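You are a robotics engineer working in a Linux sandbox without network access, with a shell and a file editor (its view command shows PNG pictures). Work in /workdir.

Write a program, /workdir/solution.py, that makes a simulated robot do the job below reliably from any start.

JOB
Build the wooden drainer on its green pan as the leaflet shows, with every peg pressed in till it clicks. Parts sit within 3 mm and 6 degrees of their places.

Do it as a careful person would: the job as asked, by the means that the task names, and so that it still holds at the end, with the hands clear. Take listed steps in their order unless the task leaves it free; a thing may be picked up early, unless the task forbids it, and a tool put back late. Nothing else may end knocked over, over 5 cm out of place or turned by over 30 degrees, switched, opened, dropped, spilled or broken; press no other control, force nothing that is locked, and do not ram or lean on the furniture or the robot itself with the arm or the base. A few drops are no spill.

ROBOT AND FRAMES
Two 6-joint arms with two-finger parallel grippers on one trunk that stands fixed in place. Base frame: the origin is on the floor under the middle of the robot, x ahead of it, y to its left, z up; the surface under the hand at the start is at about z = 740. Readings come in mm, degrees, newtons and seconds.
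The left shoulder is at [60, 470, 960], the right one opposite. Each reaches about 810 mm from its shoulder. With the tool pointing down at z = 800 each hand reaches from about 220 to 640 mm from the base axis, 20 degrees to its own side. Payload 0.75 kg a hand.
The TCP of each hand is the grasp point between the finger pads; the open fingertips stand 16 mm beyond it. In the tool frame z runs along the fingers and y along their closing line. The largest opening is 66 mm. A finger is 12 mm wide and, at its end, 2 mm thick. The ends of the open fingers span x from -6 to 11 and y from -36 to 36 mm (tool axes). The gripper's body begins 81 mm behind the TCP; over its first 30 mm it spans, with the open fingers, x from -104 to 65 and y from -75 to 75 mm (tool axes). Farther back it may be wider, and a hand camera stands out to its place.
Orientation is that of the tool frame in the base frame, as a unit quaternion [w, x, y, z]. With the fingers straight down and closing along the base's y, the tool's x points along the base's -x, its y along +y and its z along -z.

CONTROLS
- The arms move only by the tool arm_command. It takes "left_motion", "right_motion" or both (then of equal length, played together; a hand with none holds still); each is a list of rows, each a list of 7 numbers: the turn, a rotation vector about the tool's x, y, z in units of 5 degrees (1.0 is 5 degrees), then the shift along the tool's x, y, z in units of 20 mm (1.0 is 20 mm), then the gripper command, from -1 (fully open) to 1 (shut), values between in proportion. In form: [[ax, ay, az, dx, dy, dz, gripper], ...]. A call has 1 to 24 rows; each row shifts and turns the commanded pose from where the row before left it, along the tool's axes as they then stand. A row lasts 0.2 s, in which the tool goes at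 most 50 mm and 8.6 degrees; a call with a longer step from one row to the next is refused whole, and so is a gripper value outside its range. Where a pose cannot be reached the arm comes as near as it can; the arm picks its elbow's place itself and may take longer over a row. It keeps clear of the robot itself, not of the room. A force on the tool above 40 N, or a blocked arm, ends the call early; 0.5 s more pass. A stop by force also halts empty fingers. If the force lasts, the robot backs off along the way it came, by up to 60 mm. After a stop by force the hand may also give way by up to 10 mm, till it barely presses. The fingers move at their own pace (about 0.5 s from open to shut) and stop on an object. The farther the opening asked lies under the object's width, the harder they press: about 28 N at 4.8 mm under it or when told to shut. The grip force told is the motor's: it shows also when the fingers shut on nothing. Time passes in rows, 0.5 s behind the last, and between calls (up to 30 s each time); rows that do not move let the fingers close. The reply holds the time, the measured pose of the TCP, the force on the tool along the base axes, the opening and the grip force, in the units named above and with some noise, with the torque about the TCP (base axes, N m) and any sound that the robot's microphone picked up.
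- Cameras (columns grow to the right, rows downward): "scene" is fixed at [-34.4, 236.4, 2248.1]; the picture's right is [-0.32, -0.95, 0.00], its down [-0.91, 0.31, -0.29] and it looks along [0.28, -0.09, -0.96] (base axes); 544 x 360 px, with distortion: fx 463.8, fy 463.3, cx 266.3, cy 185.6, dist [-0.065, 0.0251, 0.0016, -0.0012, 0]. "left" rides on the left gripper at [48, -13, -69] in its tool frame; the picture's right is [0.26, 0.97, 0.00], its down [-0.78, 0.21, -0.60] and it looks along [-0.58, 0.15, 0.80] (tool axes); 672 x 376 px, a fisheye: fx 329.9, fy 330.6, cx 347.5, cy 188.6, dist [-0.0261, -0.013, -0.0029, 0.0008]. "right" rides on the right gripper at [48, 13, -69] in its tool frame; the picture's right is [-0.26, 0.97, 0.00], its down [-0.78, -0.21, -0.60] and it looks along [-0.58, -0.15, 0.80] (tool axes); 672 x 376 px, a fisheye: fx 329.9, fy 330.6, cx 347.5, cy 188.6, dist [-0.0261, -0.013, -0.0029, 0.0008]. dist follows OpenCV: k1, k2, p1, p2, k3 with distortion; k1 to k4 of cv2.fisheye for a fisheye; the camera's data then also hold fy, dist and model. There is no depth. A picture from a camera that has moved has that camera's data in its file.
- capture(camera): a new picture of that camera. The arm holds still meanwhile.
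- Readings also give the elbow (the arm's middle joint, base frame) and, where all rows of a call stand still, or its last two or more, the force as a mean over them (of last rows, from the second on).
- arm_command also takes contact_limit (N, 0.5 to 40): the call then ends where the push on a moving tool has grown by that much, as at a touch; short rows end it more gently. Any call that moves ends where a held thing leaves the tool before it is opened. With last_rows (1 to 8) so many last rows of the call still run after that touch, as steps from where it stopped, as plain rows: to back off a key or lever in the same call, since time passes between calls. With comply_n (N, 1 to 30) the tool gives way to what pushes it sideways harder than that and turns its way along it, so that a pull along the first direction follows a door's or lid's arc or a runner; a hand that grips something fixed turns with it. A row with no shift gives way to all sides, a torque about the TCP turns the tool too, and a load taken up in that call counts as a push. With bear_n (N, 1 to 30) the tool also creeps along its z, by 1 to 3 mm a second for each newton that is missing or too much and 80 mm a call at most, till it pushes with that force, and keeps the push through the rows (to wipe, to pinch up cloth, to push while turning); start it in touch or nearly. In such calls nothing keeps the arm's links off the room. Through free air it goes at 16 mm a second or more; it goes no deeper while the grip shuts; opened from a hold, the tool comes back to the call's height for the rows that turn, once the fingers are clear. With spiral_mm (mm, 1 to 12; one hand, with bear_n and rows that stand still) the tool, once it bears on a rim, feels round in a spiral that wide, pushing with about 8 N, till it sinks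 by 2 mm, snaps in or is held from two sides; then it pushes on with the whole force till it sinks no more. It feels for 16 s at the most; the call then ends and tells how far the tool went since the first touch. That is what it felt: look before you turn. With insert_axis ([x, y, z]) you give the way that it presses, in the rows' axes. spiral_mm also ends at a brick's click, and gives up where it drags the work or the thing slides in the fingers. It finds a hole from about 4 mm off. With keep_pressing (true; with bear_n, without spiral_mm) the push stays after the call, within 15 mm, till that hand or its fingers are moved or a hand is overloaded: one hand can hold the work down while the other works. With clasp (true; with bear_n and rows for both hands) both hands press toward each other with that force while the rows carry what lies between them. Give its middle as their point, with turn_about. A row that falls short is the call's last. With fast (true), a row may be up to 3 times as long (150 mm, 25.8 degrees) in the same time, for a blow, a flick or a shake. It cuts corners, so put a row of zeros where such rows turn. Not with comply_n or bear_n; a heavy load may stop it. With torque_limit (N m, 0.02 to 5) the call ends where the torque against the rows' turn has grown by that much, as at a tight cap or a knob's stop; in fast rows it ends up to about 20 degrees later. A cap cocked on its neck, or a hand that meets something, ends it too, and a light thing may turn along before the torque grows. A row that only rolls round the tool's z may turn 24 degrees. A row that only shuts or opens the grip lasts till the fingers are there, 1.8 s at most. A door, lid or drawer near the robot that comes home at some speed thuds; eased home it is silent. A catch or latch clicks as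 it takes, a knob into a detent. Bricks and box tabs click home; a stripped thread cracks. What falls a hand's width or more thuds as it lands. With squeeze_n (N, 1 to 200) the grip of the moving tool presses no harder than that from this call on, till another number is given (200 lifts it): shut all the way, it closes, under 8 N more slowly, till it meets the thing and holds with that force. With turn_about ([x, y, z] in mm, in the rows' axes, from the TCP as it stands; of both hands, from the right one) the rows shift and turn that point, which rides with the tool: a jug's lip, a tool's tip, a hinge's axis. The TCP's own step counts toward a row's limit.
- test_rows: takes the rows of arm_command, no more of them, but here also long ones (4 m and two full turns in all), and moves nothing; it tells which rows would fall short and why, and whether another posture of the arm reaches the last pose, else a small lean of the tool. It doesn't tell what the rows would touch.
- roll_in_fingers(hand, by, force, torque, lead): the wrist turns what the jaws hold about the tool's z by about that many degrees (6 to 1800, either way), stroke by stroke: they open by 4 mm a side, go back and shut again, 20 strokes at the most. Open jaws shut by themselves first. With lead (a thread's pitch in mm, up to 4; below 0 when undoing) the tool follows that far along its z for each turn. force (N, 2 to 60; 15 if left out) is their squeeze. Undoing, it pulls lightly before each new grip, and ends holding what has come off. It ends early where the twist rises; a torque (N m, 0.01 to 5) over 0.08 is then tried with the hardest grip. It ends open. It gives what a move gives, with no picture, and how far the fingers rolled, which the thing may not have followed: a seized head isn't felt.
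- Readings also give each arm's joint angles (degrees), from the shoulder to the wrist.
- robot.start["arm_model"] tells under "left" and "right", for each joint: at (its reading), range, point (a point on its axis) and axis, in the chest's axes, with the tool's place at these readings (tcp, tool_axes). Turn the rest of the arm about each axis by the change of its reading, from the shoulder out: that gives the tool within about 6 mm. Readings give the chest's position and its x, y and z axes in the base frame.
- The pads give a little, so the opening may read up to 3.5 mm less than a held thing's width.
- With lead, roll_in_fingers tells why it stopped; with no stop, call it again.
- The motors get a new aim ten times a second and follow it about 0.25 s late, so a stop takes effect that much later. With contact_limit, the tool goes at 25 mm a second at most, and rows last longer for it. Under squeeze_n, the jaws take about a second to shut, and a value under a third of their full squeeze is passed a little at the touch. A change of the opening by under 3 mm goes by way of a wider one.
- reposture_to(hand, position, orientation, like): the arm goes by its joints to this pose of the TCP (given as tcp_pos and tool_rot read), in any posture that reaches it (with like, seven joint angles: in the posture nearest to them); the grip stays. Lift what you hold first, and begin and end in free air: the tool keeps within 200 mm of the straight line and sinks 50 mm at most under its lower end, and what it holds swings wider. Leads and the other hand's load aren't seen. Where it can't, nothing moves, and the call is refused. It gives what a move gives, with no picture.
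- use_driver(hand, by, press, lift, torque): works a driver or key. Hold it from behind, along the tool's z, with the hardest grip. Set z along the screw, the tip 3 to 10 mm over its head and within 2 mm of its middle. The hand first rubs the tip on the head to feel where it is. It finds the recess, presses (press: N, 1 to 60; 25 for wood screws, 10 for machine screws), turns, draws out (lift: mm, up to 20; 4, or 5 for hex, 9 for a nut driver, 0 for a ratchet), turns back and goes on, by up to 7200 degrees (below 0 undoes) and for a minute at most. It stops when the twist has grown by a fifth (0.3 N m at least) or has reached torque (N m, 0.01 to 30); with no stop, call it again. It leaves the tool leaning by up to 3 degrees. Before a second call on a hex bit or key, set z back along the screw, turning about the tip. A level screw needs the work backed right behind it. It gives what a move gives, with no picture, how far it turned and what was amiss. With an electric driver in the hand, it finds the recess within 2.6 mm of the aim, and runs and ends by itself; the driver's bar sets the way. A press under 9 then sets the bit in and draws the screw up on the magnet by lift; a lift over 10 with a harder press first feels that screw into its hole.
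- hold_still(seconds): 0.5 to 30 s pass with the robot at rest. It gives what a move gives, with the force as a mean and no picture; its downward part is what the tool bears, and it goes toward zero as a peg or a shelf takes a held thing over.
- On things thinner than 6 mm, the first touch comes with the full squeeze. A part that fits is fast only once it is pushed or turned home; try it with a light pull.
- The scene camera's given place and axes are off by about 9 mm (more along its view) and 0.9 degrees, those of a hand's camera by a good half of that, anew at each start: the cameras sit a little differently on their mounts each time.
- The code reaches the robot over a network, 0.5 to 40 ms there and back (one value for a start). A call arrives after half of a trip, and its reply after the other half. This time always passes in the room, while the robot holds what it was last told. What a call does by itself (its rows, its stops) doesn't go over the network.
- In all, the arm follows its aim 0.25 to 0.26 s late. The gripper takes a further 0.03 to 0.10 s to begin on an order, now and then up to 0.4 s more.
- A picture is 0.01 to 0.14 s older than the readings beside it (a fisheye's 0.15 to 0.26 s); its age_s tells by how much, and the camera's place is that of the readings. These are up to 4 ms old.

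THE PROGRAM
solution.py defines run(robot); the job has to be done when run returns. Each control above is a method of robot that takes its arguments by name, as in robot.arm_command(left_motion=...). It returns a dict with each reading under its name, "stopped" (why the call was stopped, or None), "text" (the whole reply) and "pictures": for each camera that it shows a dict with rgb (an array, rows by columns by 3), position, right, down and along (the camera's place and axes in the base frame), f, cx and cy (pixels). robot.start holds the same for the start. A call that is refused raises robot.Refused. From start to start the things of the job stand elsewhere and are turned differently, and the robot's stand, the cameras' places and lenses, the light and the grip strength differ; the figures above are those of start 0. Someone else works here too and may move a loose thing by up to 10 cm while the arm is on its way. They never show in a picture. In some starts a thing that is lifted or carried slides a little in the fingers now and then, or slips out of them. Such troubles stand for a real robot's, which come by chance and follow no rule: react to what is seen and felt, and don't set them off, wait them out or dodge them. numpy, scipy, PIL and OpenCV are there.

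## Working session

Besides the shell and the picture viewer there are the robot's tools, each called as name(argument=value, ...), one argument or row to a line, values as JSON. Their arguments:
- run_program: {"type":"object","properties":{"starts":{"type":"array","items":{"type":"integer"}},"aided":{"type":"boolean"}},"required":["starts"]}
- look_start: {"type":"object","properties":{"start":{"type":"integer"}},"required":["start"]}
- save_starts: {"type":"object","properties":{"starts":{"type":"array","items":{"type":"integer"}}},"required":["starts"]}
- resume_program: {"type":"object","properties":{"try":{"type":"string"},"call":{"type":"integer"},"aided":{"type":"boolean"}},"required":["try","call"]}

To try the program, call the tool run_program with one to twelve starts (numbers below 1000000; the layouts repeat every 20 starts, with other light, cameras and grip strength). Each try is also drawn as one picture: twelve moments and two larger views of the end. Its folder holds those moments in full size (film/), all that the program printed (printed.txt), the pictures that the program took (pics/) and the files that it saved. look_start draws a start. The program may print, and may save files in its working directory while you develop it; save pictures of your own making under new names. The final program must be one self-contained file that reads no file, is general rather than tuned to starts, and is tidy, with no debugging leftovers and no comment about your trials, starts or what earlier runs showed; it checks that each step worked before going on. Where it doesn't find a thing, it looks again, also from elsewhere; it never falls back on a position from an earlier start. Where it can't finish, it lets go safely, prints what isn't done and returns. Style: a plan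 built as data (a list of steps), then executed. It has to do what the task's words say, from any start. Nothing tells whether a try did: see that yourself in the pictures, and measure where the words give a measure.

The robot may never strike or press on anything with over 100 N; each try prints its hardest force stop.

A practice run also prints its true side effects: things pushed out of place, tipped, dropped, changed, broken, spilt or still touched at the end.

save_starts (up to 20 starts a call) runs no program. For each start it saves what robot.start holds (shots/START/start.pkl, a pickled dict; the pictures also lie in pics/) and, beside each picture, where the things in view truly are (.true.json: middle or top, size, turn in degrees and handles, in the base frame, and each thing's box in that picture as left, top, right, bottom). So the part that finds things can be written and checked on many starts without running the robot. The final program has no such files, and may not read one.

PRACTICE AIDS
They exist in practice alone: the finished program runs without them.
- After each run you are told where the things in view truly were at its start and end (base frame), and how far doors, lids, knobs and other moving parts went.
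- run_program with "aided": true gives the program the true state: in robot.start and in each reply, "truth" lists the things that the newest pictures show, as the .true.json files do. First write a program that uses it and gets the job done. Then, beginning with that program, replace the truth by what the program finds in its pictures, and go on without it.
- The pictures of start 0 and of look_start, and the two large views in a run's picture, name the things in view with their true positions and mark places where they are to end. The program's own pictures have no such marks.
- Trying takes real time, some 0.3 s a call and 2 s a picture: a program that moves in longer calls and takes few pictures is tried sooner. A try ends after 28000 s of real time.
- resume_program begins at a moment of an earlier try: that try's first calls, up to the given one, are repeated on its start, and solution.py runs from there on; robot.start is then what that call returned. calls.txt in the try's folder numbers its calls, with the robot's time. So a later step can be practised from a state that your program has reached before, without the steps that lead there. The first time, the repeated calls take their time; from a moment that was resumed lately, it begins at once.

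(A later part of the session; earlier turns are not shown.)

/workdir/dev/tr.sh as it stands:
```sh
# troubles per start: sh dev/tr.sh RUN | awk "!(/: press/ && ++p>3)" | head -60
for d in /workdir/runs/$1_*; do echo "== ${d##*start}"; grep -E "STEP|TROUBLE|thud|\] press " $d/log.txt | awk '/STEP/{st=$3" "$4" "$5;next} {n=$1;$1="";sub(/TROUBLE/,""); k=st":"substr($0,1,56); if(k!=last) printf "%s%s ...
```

run_program(
  starts=[96,98,99,100,101,102,103,105,110,114],
)

```text
start 96: the program ran to its end; ended at 1918 s after 1312 calls; force stops 0; side effects: none; picture: runs/026_start96/film.png
truly, at the start (base frame, mm): green drainer pan middle [559.0, 126.0, 747.0], turned -87.0 degrees; notched bearer middle [562.0, 416.0, 761.0], turned 68.0 degrees; notched bearer middle [400.0, 124.0, 753.0], turned -13.0 degrees; plate rail middle [578.0, 635.0, 758.0], turned 151.0 degrees; plate rail middle [549.0, 495.0, 760.0], turned -9.0 degrees; glass rail middle [557.0, 545.0, 760.0], turned -9.0 degrees; cream cutlery pot middle [658.0, -311.0, 790.0], turned 178.0 degrees; green pot divider middle [625.0, -148.0, 798.0], turned -90.0 degrees; short drainer peg middle [420.0, -118.0, 786.0], turned -90.0 degrees; short drainer peg middle [420.0, -164.0, 786.0], turned -90.0 degrees; short drainer peg middle [420.0, -210.0, 786.0], turned -90.0 degrees; short drainer peg middle [420.0, -256.0, 786.0], turned -90.0 degrees; short drainer peg middle [420.0, -302.0, 786.0], turned -90.0 degrees; short drainer peg middle [468.0, -118.0, 786.0], turned -90.0 degrees; short drainer peg middle [468.0, -164.0, 786.0], turned -90.0 degrees; short drainer peg middle [468.0, -210.0, 786.0], turned -90.0 degrees
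truly, at the end (base frame, mm): green drainer pan middle [549.0, 122.0, 747.0], turned -88.0 degrees; notched bearer middle [552.0, 62.0, 758.0], turned 92.0 degrees; notched bearer middle [544.0, 252.0, 758.0], turned 92.0 degrees; plate rail middle [486.0, 154.0, 765.0], turned 92.0 degrees; plate rail middle [548.0, 156.0, 765.0], turned -88.0 degrees; glass rail middle [609.0, 159.0, 765.0], turned -88.0 degrees; cream cutlery pot middle [554.0, -10.0, 787.0], turned -88.0 degrees; green pot divider middle [553.0, -9.0, 799.0], turned -88.0 degrees; short drainer peg middle [545.0, 228.0, 801.0], turned -28.0 degrees; short drainer peg middle [546.0, 192.0, 801.0], turned 31.0 degrees; short drainer peg middle [548.0, 156.0, 801.0], turned 15.0 degrees; short drainer peg middle [549.0, 120.0, 801.0], turned 34.0 degrees; short drainer peg middle [550.0, 85.0, 802.0], turned 79.0 degrees; short drainer peg middle [483.0, 226.0, 801.0], turned 49.0 degrees; short drainer peg middle [485.0, 190.0, 802.0], turned 5.0 degrees; short drainer peg middle [486.0, 154.0, 801.0], turned 17.0 degrees
The drainer is built.
calls 1312 sim 1918s real 2573s cpu 159s

start 98: the program ran to its end; ended at 1767 s after 1220 calls; force stops 0; side effects: none; picture: runs/026_start98/film.png
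truly, at the start (base frame, mm): green drainer pan middle [471.0, 114.0, 747.0], turned -89.0 degrees; notched bearer middle [298.0, 290.0, 758.0], turned 8.0 degrees; notched bearer middle [435.0, 346.0, 761.0], turned -93.0 degrees; plate rail middle [501.0, 671.0, 752.0], turned -150.0 degrees; plate rail middle [441.0, 445.0, 760.0], turned -3.0 degrees; glass rail middle [407.0, 495.0, 760.0], turned 175.0 degrees; cream cutlery pot middle [352.0, -408.0, 782.0], turned 81.0 degrees; green pot divider middle [525.0, -148.0, 798.0], turned -90.0 degrees; short drainer peg middle [320.0, -118.0, 786.0], turned -90.0 degrees; short drainer peg middle [320.0, -164.0, 786.0], turned -90.0 degrees; short drainer peg middle [320.0, -210.0, 786.0], turned -90.0 degrees; short drainer peg middle [320.0, -256.0, 786.0], turned -90.0 degrees; short drainer peg middle [320.0, -302.0, 786.0], turned -90.0 degrees; short drainer peg middle [368.0, -118.0, 786.0], turned -90.0 degrees; short drainer peg middle [368.0, -164.0, 786.0], turned -90.0 degrees; short drainer peg middle [368.0, -210.0, 786.0], turned -90.0 degrees
truly, at the end (base frame, mm): green drainer pan middle [471.0, 114.0, 747.0], turned -89.0 degrees; notched bearer middle [467.0, 243.0, 758.0], turned 91.0 degrees; notched bearer middle [472.0, 54.0, 758.0], turned -89.0 degrees; plate rail middle [407.0, 147.0, 765.0], turned 91.0 degrees; plate rail middle [469.0, 149.0, 765.0], turned -89.0 degrees; glass rail middle [532.0, 150.0, 765.0], turned 91.0 degrees; cream cutlery pot middle [473.0, -19.0, 787.0], turned -89.0 degrees; green pot divider middle [473.0, -19.0, 799.0], turned -89.0 degrees; short drainer peg middle [468.0, 221.0, 801.0], turned -63.0 degrees; short drainer peg middle [469.0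, 185.0, 801.0], turned -88.0 degrees; short drainer peg middle [469.0, 149.0, 801.0], turned -28.0 degrees; short drainer peg middle [470.0, 113.0, 801.0], turned -55.0 degrees; short drainer peg middle [471.0, 77.0, 801.0], turned -166.0 degrees; short drainer peg middle [406.0, 219.0, 801.0], turned -105.0 degrees; short drainer peg middle [407.0, 183.0, 801.0], turned -148.0 degrees; short drainer peg middle [407.0, 147.0, 801.0], turned 117.0 degrees
The drainer is built.
calls 1220 sim 1767s real 2547s cpu 195s

start 99: the program ran to its end; ended at 1544 s after 1023 calls; force stops 0; side effects: none; picture: runs/026_start99/film.png
truly, at the start (base frame, mm): green drainer pan middle [452.0, 115.0, 747.0], turned -95.0 degrees; notched bearer middle [532.0, 419.0, 761.0], turned -84.0 degrees; notched bearer middle [388.0, 342.0, 761.0], turned 100.0 degrees; plate rail middle [557.0, 672.0, 752.0], turned 126.0 degrees; plate rail middle [494.0, 453.0, 760.0], turned 8.0 degrees; glass rail middle [414.0, 501.0, 760.0], turned 7.0 degrees; cream cutlery pot middle [600.0, -307.0, 789.0], turned 42.0 degrees; green pot divider middle [525.0, -148.0, 798.0], turned -90.0 degrees; short drainer peg middle [320.0, -118.0, 786.0], turned -90.0 degrees; short drainer peg middle [320.0, -164.0, 786.0], turned -90.0 degrees; short drainer peg middle [320.0, -210.0, 786.0], turned -90.0 degrees; short drainer peg middle [320.0, -256.0, 786.0], turned -90.0 degrees; short drainer peg middle [320.0, -302.0, 786.0], turned -90.0 degrees; short drainer peg middle [368.0, -118.0, 786.0], turned -90.0 degrees; short drainer peg middle [368.0, -164.0, 786.0], turned -90.0 degrees; short drainer peg middle [368.0, -210.0, 786.0], turned -90.0 degrees
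truly, at the end (base frame, mm): green drainer pan middle [452.0, 115.0, 747.0], turned -95.0 degrees; notched bearer middle [447.0, 55.0, 758.0], turned -95.0 degrees; notched bearer middle [463.0, 245.0, 758.0], turned 85.0 degrees; plate rail middle [393.0, 155.0, 765.0], turned 85.0 degrees; plate rail middle [455.0, 150.0, 765.0], turned -95.0 degrees; glass rail middle [517.0, 145.0, 765.0], turned -95.0 degrees; cream cutlery pot middle [441.0, -16.0, 787.0], turned 85.0 degrees; green pot divider middle [440.0, -16.0, 799.0], turned -95.0 degrees; short drainer peg middle [461.0, 222.0, 801.0], turned -66.0 degrees; short drainer peg middle [458.0, 186.0, 801.0], turned -95.0 degrees; short drainer peg middle [455.0, 150.0, 801.0], turned -18.0 degrees; short drainer peg middle [452.0, 114.0, 801.0], turned -142.0 degrees; short drainer peg middle [448.0, 78.0, 801.0], turned 23.0 degrees; short drainer peg middle [399.0, 227.0, 801.0], turned -97.0 degrees; short drainer peg middle [396.0, 191.0, 801.0], turned -171.0 degrees; short drainer peg middle [393.0, 155.0, 801.0], turned -82.0 degrees
The drainer is built.
calls 1023 sim 1544s real 2099s cpu 160s

start 100: the program ran to its end; ended at 1587 s after 1098 calls; force stops 0; side effects: none; picture: runs/026_start100/film.png
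truly, at the start (base frame, mm): green drainer pan middle [444.0, 112.0, 747.0], turned -95.0 degrees; notched bearer middle [476.0, 428.0, 761.0], turned -94.0 degrees; notched bearer middle [408.0, 361.0, 761.0], turned -93.0 degrees; plate rail middle [398.0, 640.0, 757.0], turned -141.0 degrees; plate rail middle [296.0, 154.0, 752.0], turned -90.0 degrees; glass rail middle [416.0, 510.0, 760.0], turned -3.0 degrees; cream cutlery pot middle [558.0, -278.0, 790.0], turned -12.0 degrees; green pot divider middle [525.0, -148.0, 798.0], turned -90.0 degrees; short drainer peg middle [320.0, -118.0, 786.0], turned -90.0 degrees; short drainer peg middle [320.0, -164.0, 786.0], turned -90.0 degrees; short drainer peg middle [320.0, -210.0, 786.0], turned -90.0 degrees; short drainer peg middle [320.0, -256.0, 786.0], turned -90.0 degrees; short drainer peg middle [320.0, -302.0, 786.0], turned -90.0 degrees; short drainer peg middle [368.0, -118.0, 786.0], turned -90.0 degrees; short drainer peg middle [368.0, -164.0, 786.0], turned -90.0 degrees; short drainer peg middle [368.0, -210.0, 786.0], turned -90.0 degrees
truly, at the end (base frame, mm): green drainer pan middle [444.0, 112.0, 747.0], turned -95.0 degrees; notched bearer middle [439.0, 52.0, 758.0], turned -95.0 degrees; notched bearer middle [456.0, 242.0, 758.0], turned -95.0 degrees; plate rail middle [385.0, 152.0, 765.0], turned 85.0 degrees; plate rail middle [448.0, 147.0, 765.0], turned -95.0 degrees; glass rail middle [509.0, 141.0, 765.0], turned -95.0 degrees; cream cutlery pot middle [432.0, -20.0, 787.0], turned 85.0 degrees; green pot divider middle [432.0, -20.0, 799.0], turned -95.0 degrees; short drainer peg middle [454.0, 219.0, 801.0], turned -66.0 degrees; short drainer peg middle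 [451.0, 183.0, 801.0], turned 55.0 degrees; short drainer peg middle [448.0, 147.0, 801.0], turned -49.0 degrees; short drainer peg middle [445.0, 111.0, 801.0], turned 22.0 degrees; short drainer peg middle [442.0, 75.0, 801.0], turned -156.0 degrees; short drainer peg middle [391.0, 224.0, 801.0], turned -96.0 degrees; short drainer peg middle [388.0, 188.0, 801.0], turned 109.0 degrees; short drainer peg middle [385.0, 152.0, 801.0], turned 70.0 degrees
The drainer is built.
calls 1098 sim 1588s real 2225s cpu 174s

start 101: the program ran to its end; ended at 1315 s after 976 calls; force stops 0; side effects: none; picture: runs/026_start101/film.png
truly, at the start (base frame, mm): green drainer pan middle [470.0, 18.0, 747.0], turned -87.0 degrees; notched bearer middle [301.0, 206.0, 760.0], turned -14.0 degrees; notched bearer middle [500.0, 237.0, 761.0], turned 91.0 degrees; plate rail middle [491.0, 492.0, 750.0], turned -10.0 degrees; plate rail middle [448.0, 340.0, 760.0], turned -2.0 degrees; glass rail middle [450.0, 390.0, 760.0], turned -2.0 degrees; cream cutlery pot middle [566.0, -409.0, 790.0], turned 144.0 degrees; green pot divider middle [525.0, -248.0, 798.0], turned -90.0 degrees; short drainer peg middle [320.0, -218.0, 786.0], turned -90.0 degrees; short drainer peg middle [320.0, -264.0, 786.0], turned -90.0 degrees; short drainer peg middle [320.0, -310.0, 786.0], turned -90.0 degrees; short drainer peg middle [320.0, -356.0, 786.0], turned -90.0 degrees; short drainer peg middle [320.0, -402.0, 786.0], turned -90.0 degrees; short drainer peg middle [368.0, -218.0, 786.0], turned -90.0 degrees; short drainer peg middle [368.0, -264.0, 786.0], turned -90.0 degrees; short drainer peg middle [368.0, -310.0, 786.0], turned -90.0 degrees
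truly, at the end (base frame, mm): green drainer pan middle [456.0, 13.0, 747.0], turned -86.0 degrees; notched bearer middle [448.0, 142.0, 758.0], turned 94.0 degrees; notched bearer middle [460.0, -47.0, 758.0], turned 94.0 degrees; plate rail middle [393.0, 43.0, 765.0], turned 94.0 degrees; plate rail middle [454.0, 47.0, 765.0], turned -86.0 degrees; glass rail middle [516.0, 52.0, 765.0], turned -86.0 degrees; cream cutlery pot middle [464.0, -118.0, 787.0], turned 93.0 degrees; green pot divider middle [464.0, -119.0, 799.0], turned -87.0 degrees; short drainer peg middle [449.0, 119.0, 801.0], turned 18.0 degrees; short drainer peg middle [451.0, 83.0, 801.0], turned -14.0 degrees; short drainer peg middle [454.0, 47.0, 801.0], turned 3.0 degrees; short drainer peg middle [456.0, 12.0, 801.0], turned 17.0 degrees; short drainer peg middle [458.0, -25.0, 801.0], turned 17.0 degrees; short drainer peg middle [388.0, 115.0, 801.0], turned -40.0 degrees; short drainer peg middle [390.0, 79.0, 801.0], turned -58.0 degrees; short drainer peg middle [393.0, 43.0, 801.0], turned -57.0 degrees
The drainer is built.
calls 976 sim 1315s real 1976s cpu 147s

start 102: the program ran to its end; ended at 1807 s after 1220 calls; force stops 0; side effects: none; picture: runs/026_start102/film.png
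truly, at the start (base frame, mm): green drainer pan middle [513.0, 119.0, 747.0], turned 86.0 degrees; notched bearer middle [532.0, 399.0, 761.0], turned -96.0 degrees; notched bearer middle [527.0, 349.0, 761.0], turned -96.0 degrees; plate rail middle [495.0, 567.0, 760.0], turned -19.0 degrees; plate rail middle [537.0, 448.0, 760.0], turned -6.0 degrees; glass rail middle [541.0, 498.0, 760.0], turned -6.0 degrees; cream cutlery pot middle [602.0, -359.0, 788.0], turned -136.0 degrees; green pot divider middle [625.0, -148.0, 798.0], turned -90.0 degrees; short drainer peg middle [420.0, -118.0, 786.0], turned -90.0 degrees; short drainer peg middle [420.0, -164.0, 786.0], turned -90.0 degrees; short drainer peg middle [420.0, -210.0, 786.0], turned -90.0 degrees; short drainer peg middle [420.0, -256.0, 786.0], turned -90.0 degrees; short drainer peg middle [420.0, -302.0, 786.0], turned -90.0 degrees; short drainer peg middle [468.0, -118.0, 786.0], turned -90.0 degrees; short drainer peg middle [468.0, -164.0, 786.0], turned -90.0 degrees; short drainer peg middle [468.0, -210.0, 786.0], turned -90.0 degrees
truly, at the end (base frame, mm): green drainer pan middle [507.0, 115.0, 747.0], turned 86.0 degrees; notched bearer middle [512.0, 175.0, 758.0], turned -94.0 degrees; notched bearer middle [498.0, -15.0, 758.0], turned 86.0 degrees; plate rail middle [567.0, 75.0, 765.0], turned -94.0 degrees; plate rail middle [505.0, 80.0, 765.0], turned -94.0 degrees; glass rail middle [444.0, 85.0, 765.0], turned -94.0 degrees; cream cutlery pot middle [516.0, 247.0, 787.0], turned -94.0 degrees; green pot divider middle [516.0, 247.0, 799.0], turned 86.0 degrees; short drainer peg middle [500.0, 9.0, 801.0], turned -64.0 degrees; short drainer peg middle [502.0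, 45.0, 801.0], turned -64.0 degrees; short drainer peg middle [505.0, 80.0, 801.0], turned 72.0 degrees; short drainer peg middle [508.0, 116.0, 801.0], turned 85.0 degrees; short drainer peg middle [510.0, 152.0, 801.0], turned 90.0 degrees; short drainer peg middle [561.0, 3.0, 801.0], turned -95.0 degrees; short drainer peg middle [564.0, 39.0, 801.0], turned -93.0 degrees; short drainer peg middle [566.0, 75.0, 801.0], turned 96.0 degrees
The drainer is built.
calls 1220 sim 1807s real 2526s cpu 168s

start 103: the program ran to its end; ended at 1596 s after 1103 calls; force stops 0; side effects: none; picture: runs/026_start103/film.png
truly, at the start (base frame, mm): green drainer pan middle [460.0, 70.0, 747.0], turned -90.0 degrees; notched bearer middle [511.0, 309.0, 761.0], turned -62.0 degrees; notched bearer middle [488.0, 697.0, 753.0], turned 130.0 degrees; plate rail middle [440.0, 500.0, 760.0], turned 0.0 degrees; plate rail middle [440.0, 400.0, 760.0], turned 0.0 degrees; glass rail middle [440.0, 450.0, 760.0], turned 0.0 degrees; cream cutlery pot middle [488.0, -440.0, 782.0], turned 120.0 degrees; green pot divider middle [525.0, -198.0, 798.0], turned -90.0 degrees; short drainer peg middle [320.0, -168.0, 786.0], turned -90.0 degrees; short drainer peg middle [320.0, -214.0, 786.0], turned -90.0 degrees; short drainer peg middle [320.0, -260.0, 786.0], turned -90.0 degrees; short drainer peg middle [320.0, -306.0, 786.0], turned -90.0 degrees; short drainer peg middle [320.0, -352.0, 786.0], turned -90.0 degrees; short drainer peg middle [368.0, -168.0, 786.0], turned -90.0 degrees; short drainer peg middle [368.0, -214.0, 786.0], turned -90.0 degrees; short drainer peg middle [368.0, -260.0, 786.0], turned -90.0 degrees
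truly, at the end (base frame, mm): green drainer pan middle [460.0, 70.0, 747.0], turned -90.0 degrees; notched bearer middle [460.0, 200.0, 758.0], turned -90.0 degrees; notched bearer middle [460.0, 10.0, 758.0], turned 90.0 degrees; plate rail middle [398.0, 106.0, 765.0], turned -90.0 degrees; plate rail middle [459.0, 105.0, 765.0], turned -90.0 degrees; glass rail middle [522.0, 105.0, 765.0], turned -90.0 degrees; cream cutlery pot middle [460.0, -63.0, 787.0], turned 90.0 degrees; green pot divider middle [459.0, -62.0, 799.0], turned -90.0 degrees; short drainer peg middle [460.0, 177.0, 801.0], turned -135.0 degrees; short drainer peg middle [460.0, 141.0, 801.0], turned 45.0 degrees; short drainer peg middle [459.0, 105.0, 801.0], turned 14.0 degrees; short drainer peg middle [459.0, 69.0, 801.0], turned -154.0 degrees; short drainer peg middle [459.0, 33.0, 801.0], turned -152.0 degrees; short drainer peg middle [398.0, 178.0, 801.0], turned 13.0 degrees; short drainer peg middle [398.0, 142.0, 801.0], turned 91.0 degrees; short drainer peg middle [398.0, 106.0, 801.0], turned -134.0 degrees
The drainer is built.
calls 1103 sim 1596s real 2274s cpu 180s

start 105: the program ran to its end; ended at 2064 s after 1405 calls; force stops 0; side effects: none; picture: runs/026_start105/film.png
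truly, at the start (base frame, mm): green drainer pan middle [509.0, 118.0, 747.0], turned -83.0 degrees; notched bearer middle [547.0, 407.0, 761.0], turned 87.0 degrees; notched bearer middle [509.0, 361.0, 761.0], turned -86.0 degrees; plate rail middle [495.0, 560.0, 760.0], turned 4.0 degrees; plate rail middle [340.0, 228.0, 752.0], turned -83.0 degrees; glass rail middle [429.0, 460.0, 760.0], turned 12.0 degrees; cream cutlery pot middle [564.0, -329.0, 790.0], turned 28.0 degrees; green pot divider middle [575.0, -148.0, 798.0], turned -90.0 degrees; short drainer peg middle [370.0, -118.0, 786.0], turned -90.0 degrees; short drainer peg middle [370.0, -164.0, 786.0], turned -90.0 degrees; short drainer peg middle [370.0, -210.0, 786.0], turned -90.0 degrees; short drainer peg middle [370.0, -256.0, 786.0], turned -90.0 degrees; short drainer peg middle [370.0, -302.0, 786.0], turned -90.0 degrees; short drainer peg middle [418.0, -118.0, 786.0], turned -90.0 degrees; short drainer peg middle [418.0, -164.0, 786.0], turned -90.0 degrees; short drainer peg middle [418.0, -210.0, 786.0], turned -90.0 degrees
truly, at the end (base frame, mm): green drainer pan middle [510.0, 117.0, 747.0], turned -83.0 degrees; notched bearer middle [518.0, 57.0, 758.0], turned 97.0 degrees; notched bearer middle [494.0, 246.0, 758.0], turned -83.0 degrees; plate rail middle [444.0, 144.0, 765.0], turned -83.0 degrees; plate rail middle [506.0, 151.0, 765.0], turned -83.0 degrees; glass rail middle [567.0, 159.0, 765.0], turned -83.0 degrees; cream cutlery pot middle [526.0, -13.0, 787.0], turned -83.0 degrees; green pot divider middle [527.0, -13.0, 799.0], turned -83.0 degrees; short drainer peg middle [497.0, 223.0, 801.0], turned -54.0 degrees; short drainer peg middle [501.0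, 187.0, 801.0], turned 35.0 degrees; short drainer peg middle [506.0, 151.0, 801.0], turned 127.0 degrees; short drainer peg middle [510.0, 116.0, 801.0], turned 142.0 degrees; short drainer peg middle [515.0, 80.0, 801.0], turned -95.0 degrees; short drainer peg middle [435.0, 216.0, 801.0], turned -39.0 degrees; short drainer peg middle [440.0, 180.0, 801.0], turned 82.0 degrees; short drainer peg middle [444.0, 144.0, 801.0], turned 67.0 degrees
The drainer is built.
calls 1405 sim 2064s real 2735s cpu 197s

start 110: the program ran to its end; ended at 1385 s after 1019 calls; force stops 0; side effects: none; picture: runs/026_start110/film.png
truly, at the start (base frame, mm): green drainer pan middle [403.0, 41.0, 747.0], turned -93.0 degrees; notched bearer middle [475.0, 310.0, 761.0], turned -90.0 degrees; notched bearer middle [458.0, 255.0, 761.0], turned -83.0 degrees; plate rail middle [573.0, 543.0, 752.0], turned -173.0 degrees; plate rail middle [403.0, 363.0, 760.0], turned -1.0 degrees; glass rail middle [404.0, 413.0, 760.0], turned -1.0 degrees; cream cutlery pot middle [327.0, -460.0, 782.0], turned -91.0 degrees; green pot divider middle [475.0, -248.0, 798.0], turned -90.0 degrees; short drainer peg middle [270.0, -218.0, 786.0], turned -90.0 degrees; short drainer peg middle [270.0, -264.0, 786.0], turned -90.0 degrees; short drainer peg middle [270.0, -310.0, 786.0], turned -90.0 degrees; short drainer peg middle [270.0, -356.0, 786.0], turned -90.0 degrees; short drainer peg middle [270.0, -402.0, 786.0], turned -90.0 degrees; short drainer peg middle [318.0, -218.0, 786.0], turned -90.0 degrees; short drainer peg middle [318.0, -264.0, 786.0], turned -90.0 degrees; short drainer peg middle [318.0, -310.0, 786.0], turned -90.0 degrees
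truly, at the end (base frame, mm): green drainer pan middle [403.0, 40.0, 747.0], turned -93.0 degrees; notched bearer middle [400.0, -20.0, 758.0], turned -92.0 degrees; notched bearer middle [408.0, 170.0, 758.0], turned -92.0 degrees; plate rail middle [342.0, 77.0, 765.0], turned 88.0 degrees; plate rail middle [404.0, 75.0, 765.0], turned -92.0 degrees; glass rail middle [466.0, 72.0, 765.0], turned -93.0 degrees; cream cutlery pot middle [397.0, -92.0, 787.0], turned -93.0 degrees; green pot divider middle [397.0, -92.0, 799.0], turned -93.0 degrees; short drainer peg middle [407.0, 147.0, 801.0], turned 56.0 degrees; short drainer peg middle [405.0, 110.0, 801.0], turned 14.0 degrees; short drainer peg middle [404.0, 74.0, 801.0], turned 45.0 degrees; short drainer peg middle [402.0, 39.0, 801.0], turned 89.0 degrees; short drainer peg middle [401.0, 3.0, 801.0], turned 104.0 degrees; short drainer peg middle [345.0, 149.0, 801.0], turned 15.0 degrees; short drainer peg middle [344.0, 113.0, 801.0], turned 15.0 degrees; short drainer peg middle [342.0, 77.0, 801.0], turned -1.0 degrees
The drainer is built.
calls 1019 sim 1384s real 2075s cpu 148s

start 114: the program ran to its end; ended at 1468 s after 982 calls; force stops 0; side effects: none; picture: runs/026_start114/film.png
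truly, at the start (base frame, mm): green drainer pan middle [533.0, 28.0, 747.0], turned -83.0 degrees; notched bearer middle [522.0, 321.0, 761.0], turned -90.0 degrees; notched bearer middle [523.0, 271.0, 761.0], turned -90.0 degrees; plate rail middle [474.0, 553.0, 756.0], turned 36.0 degrees; plate rail middle [522.0, 371.0, 760.0], turned 0.0 degrees; glass rail middle [522.0, 421.0, 760.0], turned 0.0 degrees; cream cutlery pot middle [705.0, -356.0, 789.0], turned 109.0 degrees; green pot divider middle [625.0, -248.0, 798.0], turned -90.0 degrees; short drainer peg middle [420.0, -218.0, 786.0], turned -90.0 degrees; short drainer peg middle [420.0, -264.0, 786.0], turned -90.0 degrees; short drainer peg middle [420.0, -310.0, 786.0], turned -90.0 degrees; short drainer peg middle [420.0, -356.0, 786.0], turned -90.0 degrees; short drainer peg middle [420.0, -402.0, 786.0], turned -90.0 degrees; short drainer peg middle [468.0, -218.0, 786.0], turned -90.0 degrees; short drainer peg middle [468.0, -264.0, 786.0], turned -90.0 degrees; short drainer peg middle [468.0, -310.0, 786.0], turned -90.0 degrees
truly, at the end (base frame, mm): green drainer pan middle [515.0, 20.0, 747.0], turned -84.0 degrees; notched bearer middle [522.0, -40.0, 758.0], turned -84.0 degrees; notched bearer middle [502.0, 149.0, 758.0], turned -84.0 degrees; plate rail middle [450.0, 48.0, 765.0], turned -84.0 degrees; plate rail middle [511.0, 54.0, 765.0], turned -84.0 degrees; glass rail middle [573.0, 61.0, 765.0], turned -84.0 degrees; cream cutlery pot middle [528.0, -111.0, 787.0], turned 96.0 degrees; green pot divider middle [527.0, -110.0, 799.0], turned -84.0 degrees; short drainer peg middle [504.0, 126.0, 801.0], turned 49.0 degrees; short drainer peg middle [507.0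, 90.0, 801.0], turned -97.0 degrees; short drainer peg middle [511.0, 54.0, 801.0], turned -93.0 degrees; short drainer peg middle [515.0, 18.0, 801.0], turned -52.0 degrees; short drainer peg middle [519.0, -17.0, 801.0], turned -53.0 degrees; short drainer peg middle [442.0, 119.0, 801.0], turned -81.0 degrees; short drainer peg middle [447.0, 84.0, 801.0], turned -70.0 degrees; short drainer peg middle [450.0, 48.0, 801.0], turned -71.0 degrees
The drainer is built.
calls 982 sim 1468s real 2104s cpu 187s
```

```bash
cd /workdir && ls && ls bak && cp -r src bak/src7 && wc src/* && sh dev/tr.sh 026 | cut -c1-220 | head -80
```

```text
bak
data
dev
pics
runs
shots
solution.py
src
start0
view
src1
src2
src3
src4
src5
src6
   131    445   3505 src/a_geometry.py
   230   1540  10834 src/b_shapes.py
   126    882   6174 src/c_view.py
   146    712   6085 src/d_belief.py
   205   1098   9768 src/e_arm.py
   177   1240   9988 src/f_fit.py
   256   1550  13122 src/g_scene.py
    99    710   4613 src/h_grasps.py
   258   1851  15805 src/i_planner.py
   108    577   5091 src/j_looking.py
   352   2007  17590 src/k_handling.py
   174    885   8416 src/l_plan.py
  2262  13497 110991 total
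== 100
== 101
== 102
== 103
== 105
== 110
== 114
[139] bearer 2 :  the right arm finds no free way+
[150] bearer 2 :  the right arm was out of reach
== 96
== 98
[158] middle  :  the plate rail has slipped out of the left hand
== 99
```

```bash
cd /workdir; cat dev/build.py
```

```text
import glob,sys
def build(extra=(),out='/workdir/solution.py'):
    parts=[open(f).read().strip('\n') for f in sorted(glob.glob('/workdir/src/*.py'))]+[open(f'/workdir/dev/{e}.py').read() for e in extra]
    s='\n\n\n'.join(parts)+'\n'
    if out: open(out,'w').write(s)
    return s
if __name__=='__main__':
    s=build(sys.argv[1:]);compile(s,'solution.py','exec');print(len(s.splitlines()),'lines')
```

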